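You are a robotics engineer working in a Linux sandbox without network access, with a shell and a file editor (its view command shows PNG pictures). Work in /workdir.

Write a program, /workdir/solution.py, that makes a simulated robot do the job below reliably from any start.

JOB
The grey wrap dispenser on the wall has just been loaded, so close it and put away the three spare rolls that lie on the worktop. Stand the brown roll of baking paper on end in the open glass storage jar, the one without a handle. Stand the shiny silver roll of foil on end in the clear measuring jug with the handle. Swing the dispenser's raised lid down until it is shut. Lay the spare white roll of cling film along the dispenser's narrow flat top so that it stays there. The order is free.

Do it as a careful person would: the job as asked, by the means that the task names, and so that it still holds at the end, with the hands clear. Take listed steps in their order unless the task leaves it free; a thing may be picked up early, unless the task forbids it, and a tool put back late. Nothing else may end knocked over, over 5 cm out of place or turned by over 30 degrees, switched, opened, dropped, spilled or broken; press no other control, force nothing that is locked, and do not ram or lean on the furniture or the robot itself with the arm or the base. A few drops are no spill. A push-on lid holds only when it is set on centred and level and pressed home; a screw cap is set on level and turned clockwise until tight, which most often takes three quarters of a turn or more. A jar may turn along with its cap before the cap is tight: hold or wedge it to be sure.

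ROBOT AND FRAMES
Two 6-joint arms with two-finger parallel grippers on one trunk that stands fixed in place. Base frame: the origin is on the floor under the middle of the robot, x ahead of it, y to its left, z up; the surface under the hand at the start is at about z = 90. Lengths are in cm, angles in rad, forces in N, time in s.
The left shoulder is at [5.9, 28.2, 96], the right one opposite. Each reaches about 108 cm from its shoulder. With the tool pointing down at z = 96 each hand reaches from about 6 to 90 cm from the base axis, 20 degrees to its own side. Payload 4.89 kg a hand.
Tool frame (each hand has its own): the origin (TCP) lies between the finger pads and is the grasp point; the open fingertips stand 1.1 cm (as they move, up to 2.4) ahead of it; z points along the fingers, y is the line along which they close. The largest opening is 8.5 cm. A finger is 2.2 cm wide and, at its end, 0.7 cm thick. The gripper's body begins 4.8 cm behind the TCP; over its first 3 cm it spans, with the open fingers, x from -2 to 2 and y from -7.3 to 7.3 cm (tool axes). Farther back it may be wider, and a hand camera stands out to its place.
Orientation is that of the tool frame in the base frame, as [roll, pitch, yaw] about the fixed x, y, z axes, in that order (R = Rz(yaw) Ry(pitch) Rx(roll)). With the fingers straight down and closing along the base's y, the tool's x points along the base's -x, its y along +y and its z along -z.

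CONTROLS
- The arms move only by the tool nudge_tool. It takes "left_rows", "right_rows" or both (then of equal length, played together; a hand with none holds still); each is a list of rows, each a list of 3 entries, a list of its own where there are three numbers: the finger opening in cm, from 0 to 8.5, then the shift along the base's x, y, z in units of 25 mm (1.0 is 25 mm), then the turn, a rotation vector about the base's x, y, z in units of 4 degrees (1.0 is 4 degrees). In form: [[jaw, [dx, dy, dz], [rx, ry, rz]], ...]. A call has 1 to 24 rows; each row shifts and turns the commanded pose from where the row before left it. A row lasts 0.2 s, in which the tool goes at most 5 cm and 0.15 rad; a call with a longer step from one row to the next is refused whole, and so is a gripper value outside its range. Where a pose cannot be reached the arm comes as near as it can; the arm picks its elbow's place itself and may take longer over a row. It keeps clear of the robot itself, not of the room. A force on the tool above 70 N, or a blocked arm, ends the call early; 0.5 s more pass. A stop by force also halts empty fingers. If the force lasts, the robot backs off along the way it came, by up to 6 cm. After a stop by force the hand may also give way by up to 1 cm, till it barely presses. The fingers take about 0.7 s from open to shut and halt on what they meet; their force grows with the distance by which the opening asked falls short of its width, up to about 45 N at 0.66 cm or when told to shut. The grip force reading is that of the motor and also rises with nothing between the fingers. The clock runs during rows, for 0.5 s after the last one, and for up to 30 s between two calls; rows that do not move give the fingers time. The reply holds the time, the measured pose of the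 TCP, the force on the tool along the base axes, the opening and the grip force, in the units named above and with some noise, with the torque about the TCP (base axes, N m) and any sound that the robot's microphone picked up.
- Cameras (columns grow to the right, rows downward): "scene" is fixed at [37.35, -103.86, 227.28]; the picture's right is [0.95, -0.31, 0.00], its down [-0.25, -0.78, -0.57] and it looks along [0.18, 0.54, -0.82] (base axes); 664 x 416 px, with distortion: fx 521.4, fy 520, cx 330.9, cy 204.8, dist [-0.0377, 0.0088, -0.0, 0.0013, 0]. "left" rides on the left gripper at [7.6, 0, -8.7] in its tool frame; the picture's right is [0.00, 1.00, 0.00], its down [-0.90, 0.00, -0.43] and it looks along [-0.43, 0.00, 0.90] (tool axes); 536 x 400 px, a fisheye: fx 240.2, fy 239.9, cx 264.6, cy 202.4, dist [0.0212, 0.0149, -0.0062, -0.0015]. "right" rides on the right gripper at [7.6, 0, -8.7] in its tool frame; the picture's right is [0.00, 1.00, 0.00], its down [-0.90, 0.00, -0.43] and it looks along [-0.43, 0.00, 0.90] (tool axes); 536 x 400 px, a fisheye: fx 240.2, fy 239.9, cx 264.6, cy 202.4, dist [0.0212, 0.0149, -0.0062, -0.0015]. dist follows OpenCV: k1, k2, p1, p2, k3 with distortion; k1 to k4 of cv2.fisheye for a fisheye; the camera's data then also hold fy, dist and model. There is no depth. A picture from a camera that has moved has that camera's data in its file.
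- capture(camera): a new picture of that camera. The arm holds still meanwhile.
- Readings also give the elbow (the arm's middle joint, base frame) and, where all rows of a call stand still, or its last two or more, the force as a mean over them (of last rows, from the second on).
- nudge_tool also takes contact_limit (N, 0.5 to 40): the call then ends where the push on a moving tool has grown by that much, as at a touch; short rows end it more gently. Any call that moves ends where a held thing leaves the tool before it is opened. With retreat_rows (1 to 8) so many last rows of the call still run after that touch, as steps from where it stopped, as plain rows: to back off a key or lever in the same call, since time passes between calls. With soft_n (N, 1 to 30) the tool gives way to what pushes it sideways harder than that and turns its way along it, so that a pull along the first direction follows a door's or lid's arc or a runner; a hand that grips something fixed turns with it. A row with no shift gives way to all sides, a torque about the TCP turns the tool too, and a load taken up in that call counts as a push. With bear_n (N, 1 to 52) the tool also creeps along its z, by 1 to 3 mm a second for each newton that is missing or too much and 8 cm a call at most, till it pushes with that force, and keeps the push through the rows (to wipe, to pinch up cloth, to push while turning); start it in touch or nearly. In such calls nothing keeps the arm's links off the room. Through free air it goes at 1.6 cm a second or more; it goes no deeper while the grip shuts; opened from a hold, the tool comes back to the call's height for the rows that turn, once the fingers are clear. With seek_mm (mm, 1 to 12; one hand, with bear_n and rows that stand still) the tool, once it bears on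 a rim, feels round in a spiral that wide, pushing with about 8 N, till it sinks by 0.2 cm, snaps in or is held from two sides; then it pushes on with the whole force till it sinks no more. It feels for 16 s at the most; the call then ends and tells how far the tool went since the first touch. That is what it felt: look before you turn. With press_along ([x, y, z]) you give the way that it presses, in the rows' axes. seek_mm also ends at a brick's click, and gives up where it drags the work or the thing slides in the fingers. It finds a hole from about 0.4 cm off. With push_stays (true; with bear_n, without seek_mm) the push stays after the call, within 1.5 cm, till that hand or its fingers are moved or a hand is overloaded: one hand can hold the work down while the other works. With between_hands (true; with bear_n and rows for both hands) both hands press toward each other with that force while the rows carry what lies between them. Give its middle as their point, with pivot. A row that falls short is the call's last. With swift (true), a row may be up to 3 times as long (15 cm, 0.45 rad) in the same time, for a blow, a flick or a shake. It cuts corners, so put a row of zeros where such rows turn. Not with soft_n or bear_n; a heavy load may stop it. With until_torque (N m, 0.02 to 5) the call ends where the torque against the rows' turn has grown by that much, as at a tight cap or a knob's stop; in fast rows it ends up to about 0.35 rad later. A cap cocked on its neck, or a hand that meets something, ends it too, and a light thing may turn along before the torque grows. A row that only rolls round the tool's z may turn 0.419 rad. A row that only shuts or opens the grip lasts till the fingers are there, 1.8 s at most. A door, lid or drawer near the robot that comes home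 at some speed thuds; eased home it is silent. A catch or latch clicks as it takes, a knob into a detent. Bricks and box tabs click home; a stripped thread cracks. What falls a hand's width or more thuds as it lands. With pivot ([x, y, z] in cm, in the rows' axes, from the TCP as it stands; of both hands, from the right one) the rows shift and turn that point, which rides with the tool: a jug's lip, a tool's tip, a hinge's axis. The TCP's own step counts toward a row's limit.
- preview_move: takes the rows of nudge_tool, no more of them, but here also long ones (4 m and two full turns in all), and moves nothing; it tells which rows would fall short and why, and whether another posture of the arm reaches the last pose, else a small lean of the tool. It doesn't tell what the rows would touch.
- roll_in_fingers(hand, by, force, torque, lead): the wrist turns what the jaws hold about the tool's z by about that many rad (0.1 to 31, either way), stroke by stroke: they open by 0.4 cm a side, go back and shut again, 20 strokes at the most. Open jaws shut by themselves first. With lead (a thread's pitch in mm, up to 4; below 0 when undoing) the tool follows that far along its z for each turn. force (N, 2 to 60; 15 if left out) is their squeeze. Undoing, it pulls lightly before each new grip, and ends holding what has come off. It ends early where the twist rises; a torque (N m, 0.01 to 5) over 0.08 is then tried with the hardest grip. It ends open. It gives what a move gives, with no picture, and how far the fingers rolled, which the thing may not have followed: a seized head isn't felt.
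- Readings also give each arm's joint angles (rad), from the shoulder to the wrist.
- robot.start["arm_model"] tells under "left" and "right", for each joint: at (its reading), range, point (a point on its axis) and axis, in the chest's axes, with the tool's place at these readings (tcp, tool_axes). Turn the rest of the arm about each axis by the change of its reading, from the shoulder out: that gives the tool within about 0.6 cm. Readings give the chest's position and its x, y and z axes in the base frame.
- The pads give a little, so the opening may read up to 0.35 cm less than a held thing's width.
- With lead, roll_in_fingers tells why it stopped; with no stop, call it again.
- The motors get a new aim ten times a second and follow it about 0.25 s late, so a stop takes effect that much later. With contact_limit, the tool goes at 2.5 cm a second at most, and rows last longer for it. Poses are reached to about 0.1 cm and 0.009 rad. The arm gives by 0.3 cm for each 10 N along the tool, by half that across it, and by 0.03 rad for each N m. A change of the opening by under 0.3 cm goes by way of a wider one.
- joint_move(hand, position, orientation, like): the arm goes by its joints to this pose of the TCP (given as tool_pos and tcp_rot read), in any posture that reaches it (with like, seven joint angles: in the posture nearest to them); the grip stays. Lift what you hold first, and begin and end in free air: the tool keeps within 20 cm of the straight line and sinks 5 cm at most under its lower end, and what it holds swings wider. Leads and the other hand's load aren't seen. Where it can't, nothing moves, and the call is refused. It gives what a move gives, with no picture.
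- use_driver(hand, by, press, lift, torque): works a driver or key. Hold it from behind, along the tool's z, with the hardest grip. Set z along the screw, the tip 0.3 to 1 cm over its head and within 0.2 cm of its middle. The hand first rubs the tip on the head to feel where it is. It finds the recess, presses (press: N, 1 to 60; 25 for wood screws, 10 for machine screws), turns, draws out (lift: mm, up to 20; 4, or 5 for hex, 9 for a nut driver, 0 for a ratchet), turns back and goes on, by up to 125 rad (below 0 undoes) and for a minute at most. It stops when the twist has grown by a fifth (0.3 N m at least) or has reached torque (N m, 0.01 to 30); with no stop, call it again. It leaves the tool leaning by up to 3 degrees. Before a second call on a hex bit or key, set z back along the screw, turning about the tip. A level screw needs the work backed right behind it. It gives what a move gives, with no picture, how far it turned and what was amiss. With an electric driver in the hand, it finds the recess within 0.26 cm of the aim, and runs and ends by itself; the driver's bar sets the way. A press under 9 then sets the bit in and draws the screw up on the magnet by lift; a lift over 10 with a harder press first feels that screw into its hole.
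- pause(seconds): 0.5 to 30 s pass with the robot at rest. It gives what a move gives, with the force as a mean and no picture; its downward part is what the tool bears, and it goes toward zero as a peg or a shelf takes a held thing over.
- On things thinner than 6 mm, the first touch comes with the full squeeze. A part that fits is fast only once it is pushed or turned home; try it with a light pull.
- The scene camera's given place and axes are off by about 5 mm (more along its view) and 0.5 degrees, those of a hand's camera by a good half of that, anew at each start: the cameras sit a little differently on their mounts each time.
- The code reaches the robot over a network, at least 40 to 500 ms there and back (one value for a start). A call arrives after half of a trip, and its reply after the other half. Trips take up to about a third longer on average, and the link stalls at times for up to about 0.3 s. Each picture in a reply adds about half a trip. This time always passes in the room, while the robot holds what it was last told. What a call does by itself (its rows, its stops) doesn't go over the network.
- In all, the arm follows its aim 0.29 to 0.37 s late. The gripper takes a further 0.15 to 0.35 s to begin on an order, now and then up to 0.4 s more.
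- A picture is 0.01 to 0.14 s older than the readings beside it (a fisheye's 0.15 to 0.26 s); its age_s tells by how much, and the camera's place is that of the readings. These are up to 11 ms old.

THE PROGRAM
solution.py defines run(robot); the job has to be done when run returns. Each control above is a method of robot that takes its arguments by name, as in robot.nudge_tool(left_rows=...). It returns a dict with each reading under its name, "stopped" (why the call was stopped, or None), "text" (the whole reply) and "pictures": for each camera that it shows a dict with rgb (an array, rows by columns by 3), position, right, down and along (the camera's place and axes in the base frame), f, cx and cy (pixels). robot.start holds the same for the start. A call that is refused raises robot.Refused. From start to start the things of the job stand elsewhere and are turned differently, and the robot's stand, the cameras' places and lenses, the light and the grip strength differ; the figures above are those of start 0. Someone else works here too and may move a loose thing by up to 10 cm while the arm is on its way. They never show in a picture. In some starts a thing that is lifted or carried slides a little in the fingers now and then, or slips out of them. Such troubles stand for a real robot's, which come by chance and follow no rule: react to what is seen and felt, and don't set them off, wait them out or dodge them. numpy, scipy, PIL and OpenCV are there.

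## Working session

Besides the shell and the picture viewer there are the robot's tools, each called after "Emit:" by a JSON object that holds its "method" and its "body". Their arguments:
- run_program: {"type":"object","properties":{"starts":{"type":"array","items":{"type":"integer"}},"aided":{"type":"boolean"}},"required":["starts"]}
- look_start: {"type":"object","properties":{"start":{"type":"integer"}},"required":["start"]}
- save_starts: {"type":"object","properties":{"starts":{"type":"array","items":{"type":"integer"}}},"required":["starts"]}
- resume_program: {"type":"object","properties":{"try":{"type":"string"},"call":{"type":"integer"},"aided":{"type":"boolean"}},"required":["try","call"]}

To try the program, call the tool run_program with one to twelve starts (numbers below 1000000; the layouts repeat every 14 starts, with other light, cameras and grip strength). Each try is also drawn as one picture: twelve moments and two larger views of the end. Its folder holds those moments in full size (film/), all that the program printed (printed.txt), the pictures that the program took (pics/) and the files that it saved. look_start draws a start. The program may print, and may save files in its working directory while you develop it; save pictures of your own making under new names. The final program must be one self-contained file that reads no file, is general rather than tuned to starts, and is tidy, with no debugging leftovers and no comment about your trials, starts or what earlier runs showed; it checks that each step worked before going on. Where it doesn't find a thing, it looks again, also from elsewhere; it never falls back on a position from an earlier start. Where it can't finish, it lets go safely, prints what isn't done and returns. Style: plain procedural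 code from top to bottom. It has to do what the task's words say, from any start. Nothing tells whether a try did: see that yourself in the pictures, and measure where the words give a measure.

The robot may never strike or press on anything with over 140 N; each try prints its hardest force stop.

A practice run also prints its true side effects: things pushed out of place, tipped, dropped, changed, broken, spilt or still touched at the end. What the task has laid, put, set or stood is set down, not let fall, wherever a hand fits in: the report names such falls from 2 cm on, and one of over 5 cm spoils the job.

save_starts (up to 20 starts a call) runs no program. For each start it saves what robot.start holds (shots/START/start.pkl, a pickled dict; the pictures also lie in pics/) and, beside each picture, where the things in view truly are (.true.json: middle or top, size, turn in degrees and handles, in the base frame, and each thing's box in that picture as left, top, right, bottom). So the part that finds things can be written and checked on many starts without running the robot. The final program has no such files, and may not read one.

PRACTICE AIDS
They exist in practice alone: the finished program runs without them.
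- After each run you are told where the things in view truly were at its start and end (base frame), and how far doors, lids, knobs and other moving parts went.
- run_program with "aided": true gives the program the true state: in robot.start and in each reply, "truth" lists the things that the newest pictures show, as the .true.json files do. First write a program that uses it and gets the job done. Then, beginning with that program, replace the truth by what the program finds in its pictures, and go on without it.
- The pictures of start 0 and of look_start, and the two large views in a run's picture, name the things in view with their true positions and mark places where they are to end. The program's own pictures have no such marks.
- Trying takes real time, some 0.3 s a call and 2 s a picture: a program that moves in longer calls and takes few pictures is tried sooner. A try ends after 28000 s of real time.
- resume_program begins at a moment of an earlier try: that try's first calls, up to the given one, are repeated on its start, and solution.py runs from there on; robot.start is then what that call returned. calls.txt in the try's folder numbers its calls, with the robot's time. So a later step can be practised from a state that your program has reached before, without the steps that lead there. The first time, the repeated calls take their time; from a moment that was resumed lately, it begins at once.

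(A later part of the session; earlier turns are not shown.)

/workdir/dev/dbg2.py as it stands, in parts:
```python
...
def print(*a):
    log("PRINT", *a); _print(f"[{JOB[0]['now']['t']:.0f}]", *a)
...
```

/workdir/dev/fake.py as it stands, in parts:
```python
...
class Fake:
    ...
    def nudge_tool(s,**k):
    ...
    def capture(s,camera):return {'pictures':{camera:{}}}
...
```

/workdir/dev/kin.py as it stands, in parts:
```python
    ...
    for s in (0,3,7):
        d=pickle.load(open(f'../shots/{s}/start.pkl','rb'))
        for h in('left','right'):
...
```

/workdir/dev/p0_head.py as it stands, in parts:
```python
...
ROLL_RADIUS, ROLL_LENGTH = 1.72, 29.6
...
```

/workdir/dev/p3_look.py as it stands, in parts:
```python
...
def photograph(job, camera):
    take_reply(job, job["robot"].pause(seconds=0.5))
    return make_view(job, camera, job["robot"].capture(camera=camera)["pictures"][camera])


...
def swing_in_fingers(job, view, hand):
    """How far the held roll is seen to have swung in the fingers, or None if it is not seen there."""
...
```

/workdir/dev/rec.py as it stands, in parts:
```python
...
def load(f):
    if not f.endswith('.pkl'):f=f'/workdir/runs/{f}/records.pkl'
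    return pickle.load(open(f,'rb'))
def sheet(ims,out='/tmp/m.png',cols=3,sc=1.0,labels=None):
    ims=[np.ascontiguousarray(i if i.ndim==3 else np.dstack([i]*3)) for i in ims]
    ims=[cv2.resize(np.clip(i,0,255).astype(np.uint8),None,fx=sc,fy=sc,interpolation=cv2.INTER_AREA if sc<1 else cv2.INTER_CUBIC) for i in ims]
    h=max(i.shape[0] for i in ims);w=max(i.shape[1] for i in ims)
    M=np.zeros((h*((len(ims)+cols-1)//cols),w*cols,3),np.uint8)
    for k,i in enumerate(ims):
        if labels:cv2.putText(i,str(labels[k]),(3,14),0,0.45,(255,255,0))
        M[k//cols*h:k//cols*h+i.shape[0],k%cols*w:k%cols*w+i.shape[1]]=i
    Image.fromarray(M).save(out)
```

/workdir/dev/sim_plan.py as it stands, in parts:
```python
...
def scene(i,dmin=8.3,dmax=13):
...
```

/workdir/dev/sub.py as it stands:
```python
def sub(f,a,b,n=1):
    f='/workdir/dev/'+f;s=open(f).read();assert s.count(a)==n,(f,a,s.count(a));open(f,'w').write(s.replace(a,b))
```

```bash
cd /workdir/dev; cat v2_find.py p3_look.py
```

```text
# ---------------------------------------------------------------- finding the vessels

def vessel_sketch(name):
    """Foot, rim and sides of a glass vessel, which is a little darker than the worktop; poses are x, y."""
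    foot, rim, height = (VESSELS[name][key] for key in ("foot", "rim", "height"))
    angles = np.linspace(-np.pi, np.pi, 25)
    up = np.linspace(0, 1, 7)[:, None]

    def sketch(view, poses):
        feet = at_worktop(poses)[:, None]
        eye = view["position"] - feet
        facing = np.arctan2(eye[..., 1], eye[..., 0])
        radius_at_eye = foot + (rim - foot) * eye[..., 2] / height
        side = np.arccos(np.clip(radius_at_eye / np.linalg.norm(eye[..., :2], axis=-1), -1, 1))
        near = np.abs(angles[1:] + angles[:-1]) / 2 < side
        ring = heading(facing + angles)
        strokes = [(feet + foot * ring, 0.6 * near, 0.5), (feet + height * UP + rim * ring, 0.4 * ~near, 0.7)]
        for way in (1, -1):
            line = feet + up * height * UP + (foot + up * (rim - foot)) * heading(facing + way * side)
            strokes.append((line, way * 0.5 * (side > 0), 0.6 * (side > 0)))
        if name == "jug":
            width = 1.4 * np.linalg.norm(eye, axis=-1, keepdims=True) / view["focus"][0] + 0.1
            strokes += [(feet + (JUG_RING + way * width) * ring, way * 1.0, 0.0) for way in (1, -1)]
        return strokes
    return sketch


def fit_vessel(job, views, name, middle, reach):
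    """The foot of the vessel where it fits best within `reach` of a point, and the score."""
    steps = np.arange(-reach, reach + 0.1, 0.9)
    places = middle[:2] + grid(steps, steps)
    usable = over_worktop(job, places) & (np.linalg.norm(places - middle[:2], axis=1) <= reach)
    for other in set(job["vessels"]) - {name}:
        usable &= np.linalg.norm(places - job["vessels"][other]["foot"][:2], axis=1) > 8
    sketch, places = vessel_sketch(name), np.vstack([middle[:2], places[usable]])
    starts = peaks(places, score(views, sketch, places, 1.6, GLASS_TONE), 3.0, 6)
    xy, quality = max((refine(views, sketch, start, 1.2, GLASS_TONE) for start in starts), key=lambda fit: fit[1])
    return at_worktop(xy), quality


def handle_sketch(foot):
    """The jug's handle, a flat strap, and the spout opposite; poses are the handle's direction."""
    def sketch(view, poses):
        out, side = heading(poses), heading(poses + np.pi / 2)
        spout = np.array([[5.95], [6.35], [7.2], [6.35], [5.95]]) * heading(poses + np.pi + np.linspace(-0.56, 0.56, 5))
        strokes = [(foot + VESSELS["jug"]["height"] * UP + spout, 0.35, 0.4)]
        for line in (foot + 13.6 * UP + np.linspace(6.2, HANDLE_OUT - 0.8, 4)[:, None] * out,
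                     foot + HANDLE_OUT * out + np.linspace(12.8, 2.8, 7)[:, None] * UP):
            across = unit(np.cross(line - view["position"], line[:, -1:] - line[:, :1]))
            half_width = 0.55 + 0.65 * np.abs((across * side).sum(-1, keepdims=True))
            strokes += tube_sides(view, line, half_width, 0.7, 0.6)
        return strokes
    return sketch


# ---------------------------------------------------------------- finding the rolls

def roll_sketch(placing, step, detailed=True):
    """Sides and ends of a roll; `placing` turns poses into its centres and axes.

    `step` is the weight given to the roll being brighter than the shade beside it."""
    def sketch(view, poses):
        centres, axes = (part[:, None] for part in placing(poses))
        half = np.linspace(-1, 1, 17 if detailed else 8)[:, None] * ROLL_LENGTH / 2
        strokes = tube_sides(view, centres + half * axes, ROLL_RADIUS, -step, 1 - step)
        for way in (1, -1) if detailed else ():
            end = centres + way * ROLL_LENGTH / 2 * axes
            across = unit(np.cross(end - view["position"], axes))
            facing = np.sign(((view["position"] - end) * axes).sum(-1, keepdims=True) * way)
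            angles = np.linspace(0.3, np.pi - 0.3, 6)[:, None]
            arc = np.cos(angles) * across + np.sin(angles) * facing * np.cross(axes, across)
            strokes.append((end + ROLL_RADIUS * arc, 0.0, 2.0))
            strokes += tube_sides(view, end + way * np.linspace(0.7, 4, 4)[:, None] * axes, ROLL_RADIUS, 0.0, -0.5)
        return strokes
    return sketch


def lying_near(centre, yaw):
    """Rolls on the worktop; poses are the shifts along and across a guess and the turn from it."""
    def placing(poses):
        shifted = centre + poses[..., :1] * heading(yaw) + poses[..., 1:2] * heading(yaw + np.pi / 2)
        return at_worktop(shifted, ROLL_RADIUS), heading(yaw + poses[..., 2])
    return placing


def roll_poses(job, middle, reach):
    """Poses (x, y, direction) of a roll that cover the worktop within `reach` of a point."""
    along, aside, yaw = grid(np.arange(-reach, reach, 4.0), np.arange(-reach, reach, 0.9), np.arange(36) * np.pi / 36).T
    places = middle + along[:, None] * heading(yaw) + aside[:, None] * heading(yaw + np.pi / 2)
    return np.c_[places[:, :2], yaw][over_worktop(job, places) & (np.hypot(along, aside) < reach)]


def fit_roll(views, start, reach, brown):
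    """The lying roll that fits best near a pose (x, y, direction), up to `reach` along it."""
    tone, step = (BROWN_TONE, 0.65) if brown else (FAINT_TONE, 0.15)
    placing = lying_near(at_worktop(start), start[2])
    near = grid(np.arange(-reach, reach + 0.1, 0.6), np.linspace(-1.2, 1.2, 7), np.linspace(-0.06, 0.06, 5))
    sketch = roll_sketch(placing, step)
    pose = near[np.argmax(score(views, sketch, near, 1.6, tone))]
    pose, quality = refine(views, sketch, pose, np.array([0.8, 0.5, 0.03]), tone, (1.2, 1.0))
    pose = refine(views, roll_sketch(placing, max(step, 0.5)), pose, np.array([1.0, 1.6, 0.04]), tone)[0]
    return dict(zip(("centre", "axis"), placing(pose)), quality=quality)


def roll_candidates(views, poses, brown, count):
    """Fits of a lying roll from the most promising of these poses."""
    tone, step = (BROWN_TONE, 0.65) if brown else (FAINT_TONE, 0.15)
    rough = roll_sketch(lambda poses: (at_worktop(poses, ROLL_RADIUS), heading(poses[:, 2])), step, detailed=False)
    scores = score(views, rough, poses, 2.0, tone)
    best = np.argsort(-scores)[:6000]
    return [fit_roll(views, start, 9, brown) for start in peaks(poses[best], scores[best], [7, 7, 0.3], count)]


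def cross_sections(view, roll, along, radii):
    """The colours across the roll, out to so many radii, at these places along it; and which are in sight."""
    middles = roll["centre"] + along[:, None] * roll["axis"]
    across = ROLL_RADIUS * unit(np.cross(middles - view["position"], roll["axis"]))
    pixels = np.float32(project(view, middles[:, None] + np.arange(-radii, radii + 0.01, 0.1)[:, None] * across[:, None]))
    return sample(view["colour"], pixels), sample(view["clear"], pixels).min(1) > 0.9


def evenness(views, roll):
    """How much more alike the cross sections are along the roll than beyond its ends."""
    along = np.arange(-20, 20, 0.25)
    alike, in_sight = 0 * along, 0 * along
    for view in views:
        colours, clear = cross_sections(view, roll, along, 1.5)
        slopes = np.diff(cv2.GaussianBlur(colours.mean(2), (0, 0), 1, sigmaY=2), axis=1)
        slopes -= slopes.mean(1, keepdims=True)
        middle = clear & (np.abs(along) < 9)
        if middle.sum() > 16:
            usual = np.median(slopes[middle], 0)
            alike += clear * (slopes @ unit(usual)) / np.sqrt((slopes ** 2).sum(1) + 0.1 * usual @ usual + 1e-5)
            in_sight += clear
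    on, beyond = np.abs(along) < ROLL_LENGTH / 2, np.abs(along) > ROLL_LENGTH / 2 + 1
    return on @ alike / (on @ in_sight + 8) - max(0, beyond @ alike / (beyond @ in_sight + 4))


def shine(views, roll):
    """How strong a streak of light runs along the roll, and how much bluer it is than the worktop."""
    sections = [cross_sections(view, roll, np.linspace(-13, 13, 27), 2.6) for view in views]
    profile = np.concatenate([colours[clear] for colours, clear in sections]).swapaxes(0, 1)
    if not profile.size:
        return 0.0
    grey, blue = profile[15:38].mean(2), profile[..., 2] - profile[..., 0]
    streak = (grey[4:-4] - (grey[:-8] + grey[8:]) / 2).max(0).mean()
    return streak + 2 * np.median(blue[19:34].mean(0) - blue[[0, 1, -2, -1]].mean(0))


def in_fingers(job, hand, step):
    """Sides and far end of the held roll.

    Poses are how far it has swung about the closing axis, lies off the middle and is thicker than thought."""
    place, axes = pose_of(job, hand)
    grip = job["held"][hand]

    def sketch(view, poses):
        swung = axes @ turn(poses[:, :1] * [0, 1, 0])
        axis, radius = (swung @ grip["axis"])[:, None], ROLL_RADIUS + poses[:, 2:, None]
        end = (place + swung @ grip["centre"] + poses[:, 1:2] * axes[:, 1])[:, None] + ROLL_LENGTH / 2 * axis
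        across = unit(np.cross(end - view["position"], axis))
        angles = np.linspace(0.1, np.pi - 0.1, 9)[:, None]
        arc = end + radius * (np.cos(angles) * across - np.sin(angles) * np.cross(axis, across))
        before, beyond = (end + np.arange(*span)[:, None] * axis for span in ((-20, 1), (1, 6)))
        return [(arc, -2 * step, 2 * (1 - step)), *tube_sides(view, before, radius, -step, 1 - step),
                *tube_sides(view, beyond, radius, step / 2, (step - 1) / 2)]
    return sketch


# ---------------------------------------------------------------- looking

def photograph(job, camera):
    take_reply(job, job["robot"].pause(seconds=0.5))
    return make_view(job, camera, job["robot"].capture(camera=camera)["pictures"][camera])


def look_at(job, target, eye, hands=HANDS):
    """Bring a free hand to a place near `eye`, point it at the target and take a picture."""
    spread = np.r_[0, np.geomspace(2, 40, 300)][:, None] * [1, 1, 0.5]
    eyes = eye + np.random.default_rng(1).normal(size=spread.shape) * spread
    sideways = job["dispenser"]["axes"][:, 1] if "dispenser" in job else np.array([0.0, 1.0, 0.0])
    axes = np.array([tool_axes(target - place, sideways) for place in eyes])
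    options = []
    for hand in hands:
        joints = inverse(hand, eyes, axes)
        gaps = clearance(as_if_parked(job), hand, joints)
        costs = np.linalg.norm(eyes - eye, axis=1) + 0.25 * np.linalg.norm(eye - ARM_BASE * mirror(hand))
        costs += 2 * np.abs(joints - joints_of(job, hand)).sum(1)
        options += [(costs[i], hand, joints[i]) for i in np.flatnonzero(gaps > 4)]
    if not options:
        raise Trouble("no place to look from")
    _, hand, joints = min(options, key=lambda option: option[0])
    park(job, other_hand(hand))
    travel(job, hand, joints, jaw=8.5)
    return photograph(job, hand)


def in_front(job, out, along, height):
    """The point so far out from the wall, along it from the dispenser's middle and over the worktop."""
    box = job["dispenser"]
    return at_worktop(box["origin"] + box["axes"] @ [-out, along, 0], height)


def note_dispenser(job, pose):
    axes = wall_axes(pose[3])
    job.setdefault("dispenser", {"lid": LID_RAISED}).update(origin=pose[:3], axes=axes, yaw=pose[3])
    job["edge"] = {"inward": axes[:, 0], "distance": pose[:3] @ axes[:, 0] - WORKTOP_DEPTH}


def look_at_dispenser(job, along):
    box = job["dispenser"]
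    return look_at(job, box["origin"] - 6 * UP, box["origin"] + box["axes"] @ [-37, along, 18])


def find_dispenser(job):
    """Find the dispenser from afar, looking ahead and then to the sides, and measure it from close by."""
    views = []
    for yaw in (0.0, 0.7, -0.7):
        for hand in HANDS:
            eye = np.array([44.0, 30.0, 140.0]) * mirror(hand)
            views.append(look_at(job, eye + 45 * heading(yaw) - 40 * UP, eye, [hand]))
        pose, quality = fit_dispenser(views[-2:] + [photograph(job, "scene")])
        if quality > 0.5:
            note_dispenser(job, pose)
            pose, quality = refine_dispenser([look_at_dispenser(job, along) for along in (-13, 13)], pose)
        if quality > 0.5:
            note_dispenser(job, pose)
            return
    job.pop("dispenser", None)
    raise Trouble("the dispenser is nowhere to be seen")


def note_vessel(job, views, name, foot):
    vessel = job["vessels"].setdefault(name, {})
    moved = "foot" not in vessel or np.linalg.norm(vessel["foot"] - foot) > 2
    vessel["foot"] = foot
    if name == "jug":
        yaw, quality = best_of(views, handle_sketch(foot), np.radians(np.arange(0.0, 360, 3))[:, None], GLASS_TONE)
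        if moved or quality > vessel["handle_quality"] + 0.1:
            vessel.update(handle=heading(yaw[0]), handle_quality=quality)


def find_vessel_again(job, view, name):
    """Look for the vessel where it stood and around there; tells whether it is in sight."""
    old = job["vessels"][name]["foot"]
    foot, quality = fit_vessel(job, [view], name, old, 1.5)
    elsewhere, better = fit_vessel(job, [view], name, old, 13)
    if better > max(0.35, quality + 0.1):
        foot, quality = elsewhere, better
    if quality > 0.29:
        note_vessel(job, [view], name, foot)
    return quality > 0.29


def without_roll(view, roll):
    return hiding(view, roll_balls(roll, 30) + [0, 0, 0, 0.5])


def find_rolls(job, views, names):
    """Tell the paper by its colour, and the foil from the film by its shine."""
    poses = roll_poses(job, in_front(job, 40, 0, 0), 80)
    found = {}
    for brown, kinds in ((True, ["paper"]), (False, ["film", "foil"])):
        kinds = [name for name in kinds if name in names]
        fits = roll_candidates(views, poses, brown, 5 * len(kinds) + 2) if kinds else []
        fits = [roll for roll in fits if brown == (shine(views, roll) < BROWN_SHINE)]
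        rolls = []
        for _ in kinds:
            merits = [(roll["quality"] + evenness(views, roll)) / 2 for roll in fits]
            if max(merits, default=0) > 0.45:
                roll = fits[np.argmax(merits)]
                rolls.append((shine(views, roll), roll))
                views = [without_roll(view, roll) for view in views]
        if len(rolls) == 1 and rolls[0][0] > 0.2:
            kinds.reverse()
        found.update(zip(kinds, (roll for _, roll in sorted(rolls, key=lambda pair: pair[0]))))
    return found


def survey(job):
    """Find the empty vessels and the rolls that are still to be put away; look from elsewhere if one is missing."""
    rolls = [name for name in GRIP_OPENING if name in job["to_do"]]
    vessels = [vessel for name, vessel in VESSEL_FOR.items() if name in rolls]
    views = []
    for out, height, alongs in ((52, 42, (45, 15, -15, -45)), (38, 38, (-56, -28, 0, 28, 56))):
        views += [look_at(job, in_front(job, out + 5, along, 0), in_front(job, out, along, height)) for along in alongs]
        job["vessels"] = {name: vessel for name, vessel in job["vessels"].items() if name not in vessels}
        for name in list(vessels):
            foot, quality = fit_vessel(job, views, name, in_front(job, 40, 0, 0), 85)
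            if quality > {"jug": 0.39, "jar": 0.32}[name]:
                note_vessel(job, views, name, foot)
                vessels.remove(name)
        job["rolls"] = find_rolls(job, views, rolls)
        if not vessels and len(job["rolls"]) == len(rolls):
            return


def find_roll_again(job, view, name):
    """Measure the roll's line from close by; it is forgotten if it no longer lies where it was seen."""
    rolls, brown = job["rolls"], name == "paper"
    old = rolls.pop(name)
    for other in rolls.values():
        view = without_roll(view, other)
    roll = fit_roll([view], np.r_[old["centre"][:2], np.arctan2(old["axis"][1], old["axis"][0])], 1.2, brown)
    elsewhere = max(fit["quality"] for fit in roll_candidates([view], roll_poses(job, old["centre"], 14), brown, 5))
    found_there_twice = any(np.linalg.norm(centre - old["centre"]) < 2 for centre in job["doubted"])
    if roll["quality"] < (0.3 if found_there_twice else max(0.36, elsewhere - 0.075)):
        job["doubted"].append(old["centre"])
        raise Trouble(f"the {name} roll is not where it was seen")
    roll["centre"] -= (roll["centre"] - old["centre"]) @ roll["axis"] * roll["axis"]
    rolls[name] = dict(roll, shine=shine([view], roll))
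    if name == "film" and "foil" in job["to_do"] and rolls[name]["shine"] > rolls.get("foil", {}).get("shine", 0.31):
        job["rolls"] = {{"film": "foil", "foil": "film"}.get(kind, kind): roll for kind, roll in rolls.items()}
        raise Trouble("from close by this roll shines like the foil")
    return rolls[name]


def tone_of(name):
    """What the edges of this roll are looked for in, and the weight of its being brighter than beside it."""
    return (BROWN_TONE, 0.7) if name == "paper" else (FAINT_TONE, 0.0)


def slant_of(grip):
    return np.arctan2(grip["axis"][0], grip["axis"][2])


def swing_in_fingers(job, view, hand):
    """How far the held roll is seen to have swung in the fingers, or None if it is not seen there."""
    grip = job["held"][hand]
    tone, step = tone_of(grip["name"])
    poses = grid(np.radians(np.arange(10, 115)) - slant_of(grip), np.linspace(-0.45, 0.45, 7), np.linspace(-0.2, 0.2, 5))
    pose, quality = best_of([view], in_fingers(job, hand, step), poses, tone)
    return pose[0] if quality > 0.36 else None


def holds_roll(job, hand):
    """Whether the roll is between the fingers; a light grip is checked in the hand's picture."""
    if abs(job["now"][hand + "_grip_width"] - 2 * ROLL_RADIUS) > 0.75:
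        return False
    return job["now"][hand + "_finger_force"] > 2.5 or swing_in_fingers(job, photograph(job, hand), hand) is not None


def see_how_held(job, view, hand):
    grip = job["held"][hand]
    swing = swing_in_fingers(job, view, hand)
    if swing is None:
        raise Trouble(f"the {grip['name']} roll hangs badly in the fingers")
    grip.update(centre=turn([0, swing, 0]) @ grip["centre"], axis=turn([0, swing, 0]) @ grip["axis"])


def past_roll(job, view, hand):
    """The hand's view without the roll that it holds."""
    return hiding(view, carried(job, hand, roll_balls(job["held"][hand], 30)))


def lid_is_shut(job):
    box = job["dispenser"]
    angles = np.radians(np.arange(0.0, 115, 2))[:, None]
    angle = best_of([look_at_dispenser(job, 0)], lid_sketch(box), angles, PALE_TONE)[0][0]
    box["lid"] = 0.0 if angle < np.radians(11) else LID_RAISED
    return box["lid"] == 0.0


def film_lies_on_top(job):
    box = job["dispenser"]

    def placing(poses):
        centres = box["origin"] + (poses[:, :3] + [0, 0, ROLL_RADIUS]) @ box["axes"].T
        return centres, box["axes"][:, 1] + poses[:, 3:] * box["axes"][:, 0]
    poses = grid(np.linspace(-5.3, -1.7, 5), np.arange(-10, 10.1, 0.5), np.linspace(-0.9, 0.9, 7), (-0.06, 0, 0.06))
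    return any(best_of([look_at_dispenser(job, along)], roll_sketch(placing, 0.5), poses, PALE_TONE)[1] > 0.36
               for along in (0, 12))


def roll_stands_in(job, name):
    """Whether the roll is seen standing, or leaning, in its vessel."""
    vessel_name = VESSEL_FOR[name]
    vessel = job["vessels"][vessel_name]
    vessel["filled"] = 7.0

    def placing(poses):
        axes = unit(np.c_[poses[:, 2:] - poses[:, :2], np.full(len(poses), VESSELS[vessel_name]["height"])])
        return at_worktop(vessel["foot"][:2] + poses[:, :2], 0.6) + ROLL_LENGTH / 2 * axes, axes
    tone, step = tone_of(name)
    poses = grid(*[np.linspace(-2.8, 2.8, 7)] * 2, *[np.linspace(-4, 4, 11)] * 2)
    toward_middle = np.sign((in_front(job, 0, 0, 0) - vessel["foot"]) @ job["dispenser"]["axes"][:, 1])
    for inward, along in ((10, 28), (30, 8), (10, -28)):
        eye = vessel["foot"] + job["dispenser"]["axes"] @ [inward, toward_middle * along, 33]
        view = look_at(job, vessel["foot"] + 9 * UP, eye)
        pose, quality = best_of([view], roll_sketch(placing, step), poses, tone)
        centres, axes = placing(pose[None])
        view = hiding(view, roll_balls({"centre": centres[0], "axis": axes[0]}, 30))
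        if quality > 0.36 and fit_vessel(job, [view], vessel_name, vessel["foot"], 1.5)[1] > 0.25:
            return True
    del vessel["filled"]
    return False
```

```bash
cd /workdir/dev; cat dbg2.py dbg3.py f1.py lg.py sub.py build.sh; ls /workdir /workdir/*/ | head -80
```

```text
# ======== debugging wrappers
import pickle, sys, time
RECORDS, TRUTH, JOB = [], {}, [None]
NAMES = {"paper": "new baking paper roll", "foil": "new kitchen foil roll", "film": "new cling film roll",
         "jar": "glass storage jar", "jug": "measuring jug"}
LOG = open("log.txt", "w")
_print = print
def log(*a):
    t = JOB[0]["now"]["t"] if JOB[0] else 0
    _print(f"{t:.0f}", *[np.round(x, 2) if isinstance(x, (float, np.floating, np.ndarray)) else x for x in a], file=LOG, flush=True)
def print(*a):
    log("PRINT", *a); _print(f"[{JOB[0]['now']['t']:.0f}]", *a)
def absorb(reply):
    for thing in reply.get("truth", []):
        TRUTH[thing["name"]] = thing
def wrap(name, after):
    inner = globals()[name]
    def outer(*a, **k):
        r = inner(*a, **k)
        try: after(r, *a, **k)
        except Exception as e: log("dbg", name, repr(e))
        return r
    globals()[name] = outer
def caller():
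    f, out = sys._getframe(2), []
    while f and len(out) < 2:
        if f.f_code.co_name not in ("outer", "<listcomp>", "<genexpr>", "photograph", "<lambda>"): out.append(f.f_code.co_name)
        f = f.f_back
    return "/".join(out)
def photograph(job, camera):
    take_reply(job, job["robot"].pause(seconds=0.5))
    reply = job["robot"].capture(camera=camera); absorb(reply)
    by = (lambda: caller())()
    RECORDS.append({"camera": camera, "by": by, "truth": dict(TRUTH), "seen": reply.get("truth"),
                    "now": {k: v for k, v in job["now"].items() if k not in ("pictures", "text", "arm_model")},
                    "held": {h: dict(g) for h, g in job["held"].items()}, "pic": dict(reply["pictures"][camera]),
                    "job": pickle.loads(pickle.dumps({k: job.get(k) for k in ("dispenser", "edge", "vessels", "rolls")}))})
    log("PIC", len(RECORDS) - 1, camera, by)
    return make_view(job, camera, reply["pictures"][camera])
def box_err(p):
    t = TRUTH.get("dispenser top")
    if not t: return p
    y = np.radians(t["yaw"] + 90.0)
    return np.r_[(p[:3] - np.array(t["top"]) - 3.1 * heading(y)) @ wall_axes(y), np.degrees(p[3] - y)]
def ves_err(n, foot):
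    t = TRUTH.get(NAMES[n])
    return foot[:2] - (np.array(t["centre"])[:2] - (1.42 * heading(np.radians(t["yaw"] * 1.0))[:2] if n == "jug" else 0)) if t else foot[:2]
def roll_err(r):
    ts = [(np.linalg.norm(r["centre"] - TRUTH[NAMES[n]]["centre"]), n) for n in GRIP_OPENING if NAMES[n] in TRUTH]
    return f"{min(ts)[1]} {min(ts)[0]:.1f}" if ts and min(ts)[0] < 5 else str(r["centre"][:2].round(1))
wrap("fit_dispenser", lambda r, v: log("far box", box_err(r[0]), r[1]))
wrap("refine_dispenser", lambda r, v, p: len(v) == 2 and log("close box", box_err(r[0]), r[1]))
wrap("note_dispenser", lambda r, j, p: log("box", box_err(p)))
wrap("fit_vessel", lambda r, j, v, n, m, reach: log("  vessel", n, reach, ves_err(n, r[0]), r[1]))
wrap("note_vessel", lambda r, j, v, n, f: n == "jug" and log("  handle", np.degrees(np.arctan2(*j["vessels"][n]["handle"][1::-1])), TRUTH.get(NAMES[n], {}).get("yaw")))
wrap("roll_candidates", lambda r, v, *a: log("  rolls", *[f"| {roll_err(x)} q{x['quality']:.2f} s{shine(v, x):.2f}" for x in r[:3]]))
wrap("best_of", lambda r, v, s, p, t: log("  best", s.__qualname__.split(".")[0], r[0], r[1]))
wrap("see_how_held", lambda r, j, v, h: log("  slant", np.degrees(np.arctan2(j["held"][h]["axis"][0], j["held"][h]["axis"][2]))))
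wrap("plan_pick", lambda r, *a: log("pick", r[0], np.degrees(np.arctan2(r[1]["axis"][0], r[1]["axis"][2])), r[1]["centre"] @ r[1]["axis"]))
wrap("choose_placing", lambda r, *a: log("  placing", r))
wrap("is_done", lambda r, j, n: log("DONE?", n, r))
def _rows(r, j, h, poses, o):
    absorb(j["now"]); n = j["now"]
    heard = re.search(r"heard:.*", n["text"])
    if r or heard or h in j["held"] and not o:
        log("   ", h, pose_of(j, h)[0].round(1), "w", n[h + "_grip_width"], "F", n[h + "_finger_force"], n[h + "_wrist_force"], (r or "")[:75], heard[0] if heard else "")
wrap("play_rows", _rows)
_attempt, _run = attempt, run
def attempt(job, *a):
    JOB[0] = job
    return _attempt(job, *a)
def run(robot):
    absorb(robot.start)
    try:
        _run(robot)
        _print("finished", JOB[0]["now"]["t"], "cpu", round(time.process_time()))
    finally:
        pickle.dump(RECORDS, open("records.pkl", "wb"))


# ======== fault injection
LAYOUT = {34: 0, 36: 1, 40: 2, 31: 4, 42: 6, 37: 7, 44: 8, 50: 9, 18: 10, 17: 10, 52: 13}
FAULT = []
def layout_of():
    c = TRUTH[NAMES["jar"]]["centre"]
    return 12 if c[1] > 72 and c[0] > 40 else LAYOUT.get(int(round(c[0])))
def take(kind, name=None):
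    for f in FAULT:
        if f[0] == kind and (name is None or f[1] == name):
            FAULT.remove(f); log("FAULT", *f); return f
_survey = survey
def survey(job):
    _survey(job)
    if "armed" not in job:
        job["armed"] = True; FAULT.extend(FAULTS.get(layout_of(), []))
_pick = pick_roll
def pick_roll(job, name, grips, plan):
    f = take("shift", name)
    if f: job["rolls"][name]["centre"] = job["rolls"][name]["centre"] + job["dispenser"]["axes"] @ [*f[2], 0]
    f = take("grip", name)
    if f: grips = [(grip_on_roll(np.radians(f[2]), f[3]), 0)]
    return _pick(job, name, grips, plan)
def _vshift(job, kind, name):
    f = take(kind, name)
    if f: job["vessels"][name]["foot"] = job["vessels"][name]["foot"] + job["dispenser"]["axes"] @ [*f[2], 0]
_look_into, _lower_into = look_into, lower_into
def look_into(job, hand, name):
    _vshift(job, "shift", name); return _look_into(job, hand, name)
def lower_into(job, hand, name, nudge):
    _vshift(job, "late", name); return _lower_into(job, hand, name, nudge)
_play = play_rows
def play_rows(job, hand, poses, options):
    if hand in job["held"]:
        name = job["held"][hand]["name"]
        for f in FAULT:
            if f[0] == "drop" and f[1] == name and f[2] in [fr.function for fr in __import__("inspect").stack()]:
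                take("drop", name); k = max(1, int(len(poses) * f[3])); jaw = job["jaw"][hand]
                _play(job, hand, poses[:k], options)
                job["jaw"][hand] = 4.6; _play(job, hand, [job["aim"][hand]] * 5, {})
                job["jaw"][hand] = jaw
                return _play(job, hand, [job["aim"][hand]] * 3, {})
    return _play(job, hand, poses, options)
FAULTS = {0: [("shift", "film", (3, -5)), ("shift", "foil", (7, 0)), ("shift", "jar", (-2, 9)), ("late", "jug", (7, 7))],
          1: [("drop", "film", "rise", 0.45), ("drop", "paper", "rise", 0.45), ("late", "jug", (0, 5.5))],
          2: [("drop", "foil", "look_into", 0.3), ("late", "jar", (4, 0))],
          4: [("drop", "film", "travel", 0.4), ("grip", "foil", 42, 7.5), ("grip", "paper", 42, 10)],
          9: [("shift", "foil", (-8, 0)), ("shift", "paper", (4, 8)), ("shift", "film", (0, 9.5)), ("shift", "jug", (8, -5))],
          6: [], 7: []}
import sys,re,glob
for d in sorted(glob.glob(f'/workdir/runs/{sys.argv[1]}_start*')):
    print('==',d.split('/')[-1])
    out=[]
    for l in open(d+'/log.txt'):
        l=re.sub(r'\s+',' ',l.strip())
        if re.search(sys.argv[2] if len(sys.argv)>2 else 'PRINT',l):out.append(l[:150])
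    print(*out,sep='\n' if len(sys.argv)<4 else ' ; ')
def sub(f,a,b,n=1):
    f='/workdir/dev/'+f;s=open(f).read();assert s.count(a)==n,(f,a,s.count(a));open(f,'w').write(s.replace(a,b))
#!/bin/bash
cd /workdir/dev; cat "$@" > ../solution.py; python3 -m py_compile ../solution.py && wc -l ../solution.py
/workdir:
__pycache__
dev
pics
runs
shots
solution.py
start0

/workdir/__pycache__/:
solution.cpython-313.pyc

/workdir/dev/:
b.sh
base.py
build.sh
cam.py
dbg.py
dbg2.py
dbg3.py
ds.py
e1.py
e2.py
e3.py
e4.py
e5.py
ev_all.py
f1.py
fake.py
good_v1.py
k0.py
k1.py
k2.py
kin.py
lg.py
mk.sh
mont.py
old_p3.py
old_p4.py
p0_head.py
p1_motion.py
p2_truth.py
p3_look.py
p4_skills.py
rec.py
sim_plan.py
sub.py
t1.py
v1_core.py
v2_find.py
v3_box.py
vt.py

/workdir/pics/:

/workdir/runs/:
002_start11
004_start0
005_start0
006_start0
007_start0
008_start0
008_start10
008_start3
008_start7
009_start0
010_start0
011_start0
012_start0
012_start14
013_start1
013_start2
013_start4
013_start6
013_start7
013_start8
014_start10
014_start12
014_start13
014_start14
```

```bash
cd /workdir; grep -h "left the tool" runs/*/log.txt | cut -c1-130 | tail -30; echo; grep -h " w 3\.[2-4]" runs/01[5-9]*/log.txt | awk '{for(i=1;i<=NF;i++) if($i=="F") print int($(i+1))}' | sort -n | uniq -c | head -14; ls runs | tr '\n' ' '
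```

```text
175     left [ 42.4  -1.8 116.5] w 3.36 F 3.0 [0.2, 0.0, -2.3] stopped in row 20 (left hand): the held thing left the tool; the co
222     left [ 48.8  27.7 126.8] w 3.32 F 0.1 [0.0, 0.4, 0.6] stopped in row 1 (left hand): the held thing left the tool; the comm

      2 0
      2 2
      3 3
      2 4
     19 5
     18 6
      9 7
      4 8
      8 9
      1 10
      5 11
      4 12
      2 13
      2 14
002_start11 004_start0 005_start0 006_start0 007_start0 008_start0 008_start10 008_start3 008_start7 009_start0 010_start0 011_start0 012_start0 012_start14 013_start1 013_start2 013_start4 013_start6 013_start7 013_start8 014_start10 014_start12 014_start13 014_start14 014_start8 014_start9 015_start0 015_start8 016_start1 016_start10 016_start13 016_start2 016_start4 016_start6 016_start7 016_start9 017_start112 017_start113 017_start114 017_start116 017_start118 017_start119 017_start120 017_start121 017_start122 017_start124 017_start125 018_start118 018_start119 019_start118 019_start119 019_start140 019_start141 019_start142 019_start144 019_start149 
```

Emit:
{"method": "look_start", "body": {"start": 3}}

```text
t: 0.0
left_tool_pos: [33.82, 28.41, 97.61]
left_tcp_rot: [-3.131, 0.045, -3.138]
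left_wrist_force: [1.2, -1.4, 4.4]
left_ft_torque: [-0.59, -0.11, 0.06]
left_grip_width: 4.57
left_finger_force: 0.1
left_joint angles: [-0.002, -0.508, 0.0, 2.384, 1.922, 1.56, 0.002]
left_elbow: [-14.77, 41.34, 133.23]
right_tool_pos: [32.71, -28.59, 96.42]
right_tcp_rot: [-3.141, 0.0, -3.142]
right_wrist_force: [-0.3, -0.4, 1.1]
right_ft_torque: [-0.02, -0.01, -0.04]
right_grip_width: 8.5
right_finger_force: 0.0
right_joint angles: [0.0, -0.499, 0.0, 2.4, 1.901, 1.571, 0.0]
right_elbow: [-14.47, -41.41, 133.16]
chest position: [-0.0, -0.01, 96.0]
chest axes: [[1.0, -0.0001, 0.0], [0.0001, 1.0, 0.0], [0.0, 0.0, 1.0]]
pictures: runs/020_start3/pics/000_scene.png, runs/020_start3/pics/000_right.png, runs/020_start3/pics/000_left.png
```

View /workdir/runs/020_start3/pics/000_scene.png

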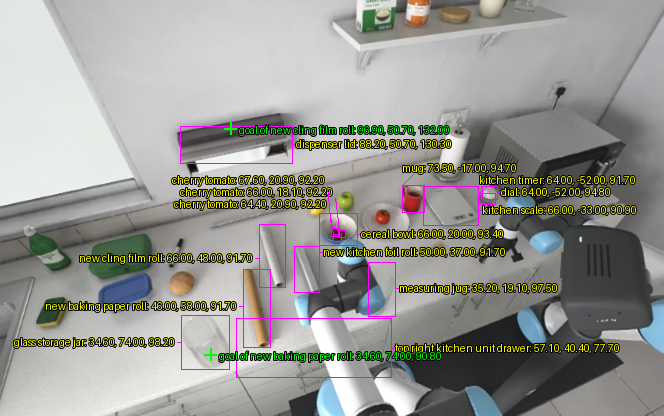

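View /workdir/runs/020_start3/pics/000_left.png

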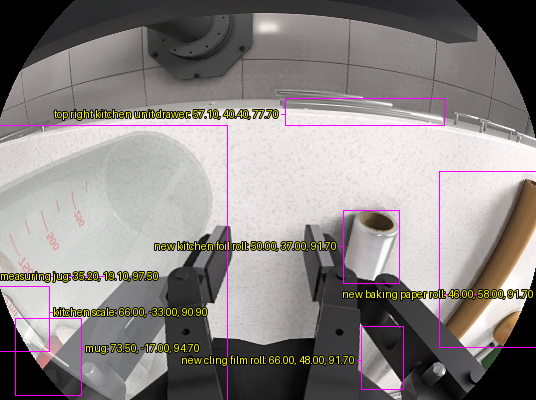

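```bash
cd /workdir; ls shots | tr '\n' ' '; python3 - <<'E'
import pickle,json,glob
for s in (3,17,31,45):
    try: st=pickle.load(open(f'shots/{s}/start.pkl','rb'))
    except Exception as e: print(s,e); continue
    print(s,st['left_tool_pos'],st['left_tcp_rot'],st['left_grip_width'],st['left_wrist_force'],st['left_ft_torque'],st['right_tool_pos'])
    for f in glob.glob(f'shots/{s}/pics/*left.true.json'):
        t=json.load(open(f)); t=t if isinstance(t,list) else t.get('things',t)
        for x in t:
            if 'jug' in x['name']: print(x)
for s in (11,25,39,53):
    try: st=pickle.load(open(f'shots/{s}/start.pkl','rb'))
    except Exception as e: print(s,e); continue
    print(s,st['left_tool_pos'],st['right_tool_pos'],st['right_grip_width'],st['right_wrist_force'])
    for f in glob.glob(f'shots/{s}/pics/*scene.true.json'):
        t=json.load(open(f)); t=t if isinstance(t,list) else t.get('things',t)
        for x in t:
            if 'jug' in x['name']: print(x)
E
```

```text
0 1 10 11 12 13 14 15 16 17 18 2 20 21 22 23 24 25 26 27 3 31 39 4 45 53 6 7 8 9 3 [33.82, 28.41, 97.61] [-3.131, 0.045, -3.138] 4.57 [1.2, -1.4, 4.4] [-0.59, -0.11, 0.06] [32.71, -28.59, 96.42]
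{'name': 'measuring jug', 'centre': [35.2, 19.1, 97.5], 'size': [17.3, 12.0, 14.5], 'yaw': 0.0, 'tilt': 3, 'foot_top_z': [89.8, 105.1], 'handles': [[43.2, 19.1, 98.1]], 'box': [-15, 125, 227, 431]}
17 [33.81, 28.42, 97.62] [-3.131, 0.045, -3.138] 4.62 [0.1, 0.5, 4.3] [-0.61, -0.09, 0.07] [32.7, -28.6, 96.42]
{'name': 'measuring jug', 'centre': [35.2, 19.1, 97.5], 'size': [17.3, 12.0, 14.5], 'yaw': 0.0, 'tilt': 3, 'foot_top_z': [89.8, 105.1], 'handles': [[43.2, 19.1, 98.1]], 'box': [-15, 125, 226, 424]}
31 [33.82, 28.43, 97.61] [-3.131, 0.045, -3.138] 4.59 [0.8, 0.1, 3.5] [-0.58, -0.08, 0.06] [32.72, -28.58, 96.42]
{'name': 'measuring jug', 'centre': [35.2, 19.1, 97.5], 'size': [17.3, 12.0, 14.5], 'yaw': 0.0, 'tilt': 3, 'foot_top_z': [89.8, 105.1], 'handles': [[43.2, 19.1, 98.1]], 'box': [-16, 133, 230, 435]}
45 [33.82, 28.41, 97.61] [-3.131, 0.045, -3.138] 4.61 [0.1, 0.3, 4.7] [-0.6, -0.11, 0.09] [32.72, -28.6, 96.44]
{'name': 'measuring jug', 'centre': [35.2, 19.1, 97.5], 'size': [17.3, 12.0, 14.5], 'yaw': 0.0, 'tilt': 3, 'foot_top_z': [89.8, 105.1], 'handles': [[43.2, 19.1, 98.1]], 'box': [-15, 127, 228, 429]}
11 [32.91, 20.53, 147.97] [51.26, -28.18, 122.94] 8.51 [-0.1, -0.1, 0.7]
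{'name': 'measuring jug', 'centre': [46.3, -9.8, 94.8], 'size': [17.3, 12.0, 14.5], 'yaw': 140.0, 'tilt': 86, 'foot_top_z': [85.1, 104.6], 'handles': [[41.2, -4.6, 91.3]], 'box': [311, 300, 364, 357]}
25 [30.97, 23.38, 148.0] [51.27, -28.19, 122.97] 8.52 [0.0, 0.2, -0.5]
{'name': 'measuring jug', 'centre': [46.3, -9.8, 94.8], 'size': [17.3, 12.0, 14.5], 'yaw': 140.0, 'tilt': 86, 'foot_top_z': [85.1, 104.6], 'handles': [[41.2, -4.6, 91.3]], 'box': [358, 209, 401, 247]}
39 [32.99, 20.52, 148.0] [51.28, -28.19, 122.94] 8.53 [-0.7, -0.1, -0.1]
{'name': 'measuring jug', 'centre': [46.3, -9.8, 94.8], 'size': [17.3, 12.0, 14.5], 'yaw': 140.0, 'tilt': 86, 'foot_top_z': [85.1, 104.6], 'handles': [[41.2, -4.6, 91.3]], 'box': [344, 207, 395, 252]}
53 [33.04, 20.32, 148.02] [51.28, -28.21, 122.95] 8.53 [0.1, 0.3, -0.4]
{'name': 'measuring jug', 'centre': [46.3, -9.8, 94.8], 'size': [17.3, 12.0, 14.5], 'yaw': 140.0, 'tilt': 86, 'foot_top_z': [85.1, 104.6], 'handles': [[41.2, -4.6, 91.3]], 'box': [350, 153, 399, 204]}
```

```bash
cd /workdir/dev; python3 - <<'E'
from sub import sub
sub('p3_look.py','''    """Whether the roll is between the fingers; a light grip is checked in the hand's picture."""
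    if abs(job["now"][hand + "_grip_width"] - 2 * ROLL_RADIUS) > 0.75:
        return False
    return job["now"][hand + "_finger_force"] > 2.5 or swing_in_fingers(job, photograph(job, hand), hand) is not None
''','''    """Whether the roll is between the fingers; a very light grip is checked in the hand's picture."""
    squeeze = job["now"][hand + "_finger_force"]
    if squeeze < 0.7 or abs(job["now"][hand + "_grip_width"] - 2 * ROLL_RADIUS) > 0.75:
        return False
    return squeeze > 2 or swing_in_fingers(job, photograph(job, hand), hand) is not None
''')
import pickle
for s in (3,17,31,45):
    st=pickle.load(open(f'../shots/{s}/start.pkl','rb')); print(s,st['pictures']['scene']['f'])
from PIL import Image
st=pickle.load(open(f'../shots/17/start.pkl','rb'))
a=Image.fromarray(st['pictures']['left']['rgb']).resize((1072,800),Image.LANCZOS); a.save('/tmp/m.png')
E
cat e5.py | head -40
```

```text
3 346.5
17 351.9
31 451.7
45 346.7

def run(robot):
    job = {"robot": robot, "now": robot.start, "vessels": {}, "rolls": {}, "held": {},
           "edge": {"inward": np.array([1.0, 0.0, 0.0]), "distance": 20.0}}
    job["aim"] = {hand: pose_of(job, hand) for hand in HANDS}
    job["jaw"] = {hand: min(8.5, robot.start[hand + "_grip_width"]) for hand in HANDS}
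    h="right"
    last=3.1 if abs(robot.start["pictures"]["scene"]["f"]-521.4)<0.1 else 3.0
    find_dispenser(job,[]);find_things(job,[])
    roll=job["rolls"]["foil"];g=grip_on_roll(np.radians(42),2)
    pose=holding_pose(g,roll["centre"],roll["axis"]*-np.sign(roll["axis"][0]),-UP)
    travel(job,h,inverse(h,*raised(pose,12))[0],jaw=6)
    move_straight(job,h,pose)
    for j in (3.45,3.35,last,3.35):
        set_jaw(job,h,4.0)
        set_jaw(job,h,j);print(j,job["now"][h+"_grip_width"],job["now"][h+"_finger_force"],job["now"]["t"])
        if job["now"][h+"_finger_force"]>3:
            job["held"][h]=dict(g,name="foil")
            rise(job,h,104);shift(job,h,np.array([0,8.,0]),step=4.5);shift(job,h,np.array([0,-8.,0]),step=4.5)
            photograph(job,h);job["now"]["truth"]=list(TRUTH.values());note("  up",job,h,job["now"][h+"_finger_force"])
            move_straight(job,h,pose,step=1)
    set_jaw(job,h,6);rise(job,h,110)
```

View /tmp/m.png

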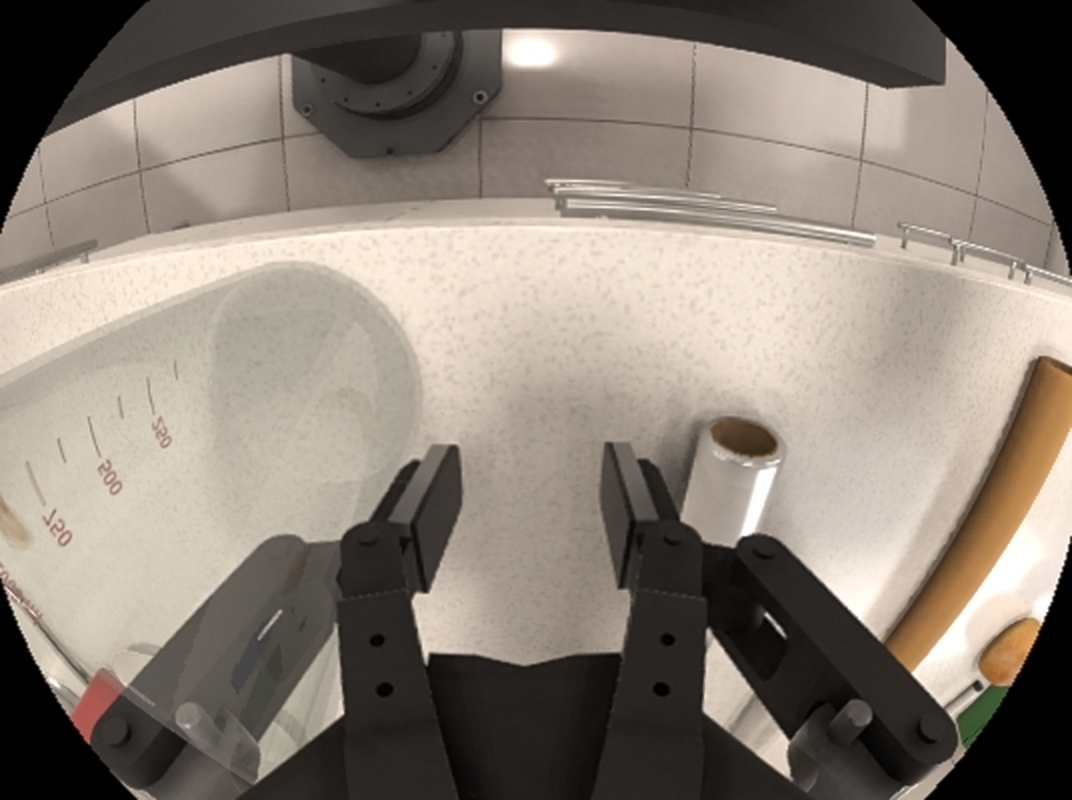

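```bash
cd /workdir/dev; cat > x0.py <<'E'
import numpy as np
def run(robot):
    f=round(robot.start['pictures']['scene']['f'],1)
    st={'jaw':robot.start['left_grip_width']}
    def show(tag,r):
        c=robot.capture(camera='left'); j=[t for t in c.get('truth',[]) if 'jug' in t['name']]
        print(tag,r['left_tool_pos'],'w',r['left_grip_width'],r['left_finger_force'],r['left_wrist_force'],r['left_ft_torque'],(j[0]['centre'],j[0]['tilt'],j[0]['yaw']) if j else None,(r['stopped'] or '')[:40])
    def go(d=(0,0,0),n=4,jaw=None,rot=(0,0,0),**k):
        if jaw is not None: st['jaw']=jaw
        r=robot.nudge_tool(left_rows=[[st['jaw'],[x/2.5/n for x in d],[x/4/n for x in rot]]]*n,**k)
        show(f'{d}{jaw}{rot}',r)
    EXP[f](go)
def A(go):
    go(jaw=3);go(jaw=1.5);go(jaw=0);go((0,2,0),8);go((0,3,0),8)
def B(go):
    go(jaw=6.5);go(jaw=8.5);go((0,2,0),8);go(jaw=0);go((0,3,0),8)
def C(go):
    go((0,0,-1),8,contact_limit=30);go((0,0,-1),8,contact_limit=30);go((0,2,-0.5),8,contact_limit=30);go(jaw=0);go((0,3,0),8)
def D(go):
    go(rot=(8,0,0),n=8,contact_limit=30);go(rot=(8,0,0),n=8,contact_limit=30);go(jaw=0);go((0,3,0),8)
EXP={346.5:A,351.9:B,451.7:C,346.7:D}
E
cp x0.py ../solution.py
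```

```text
(no output)
```

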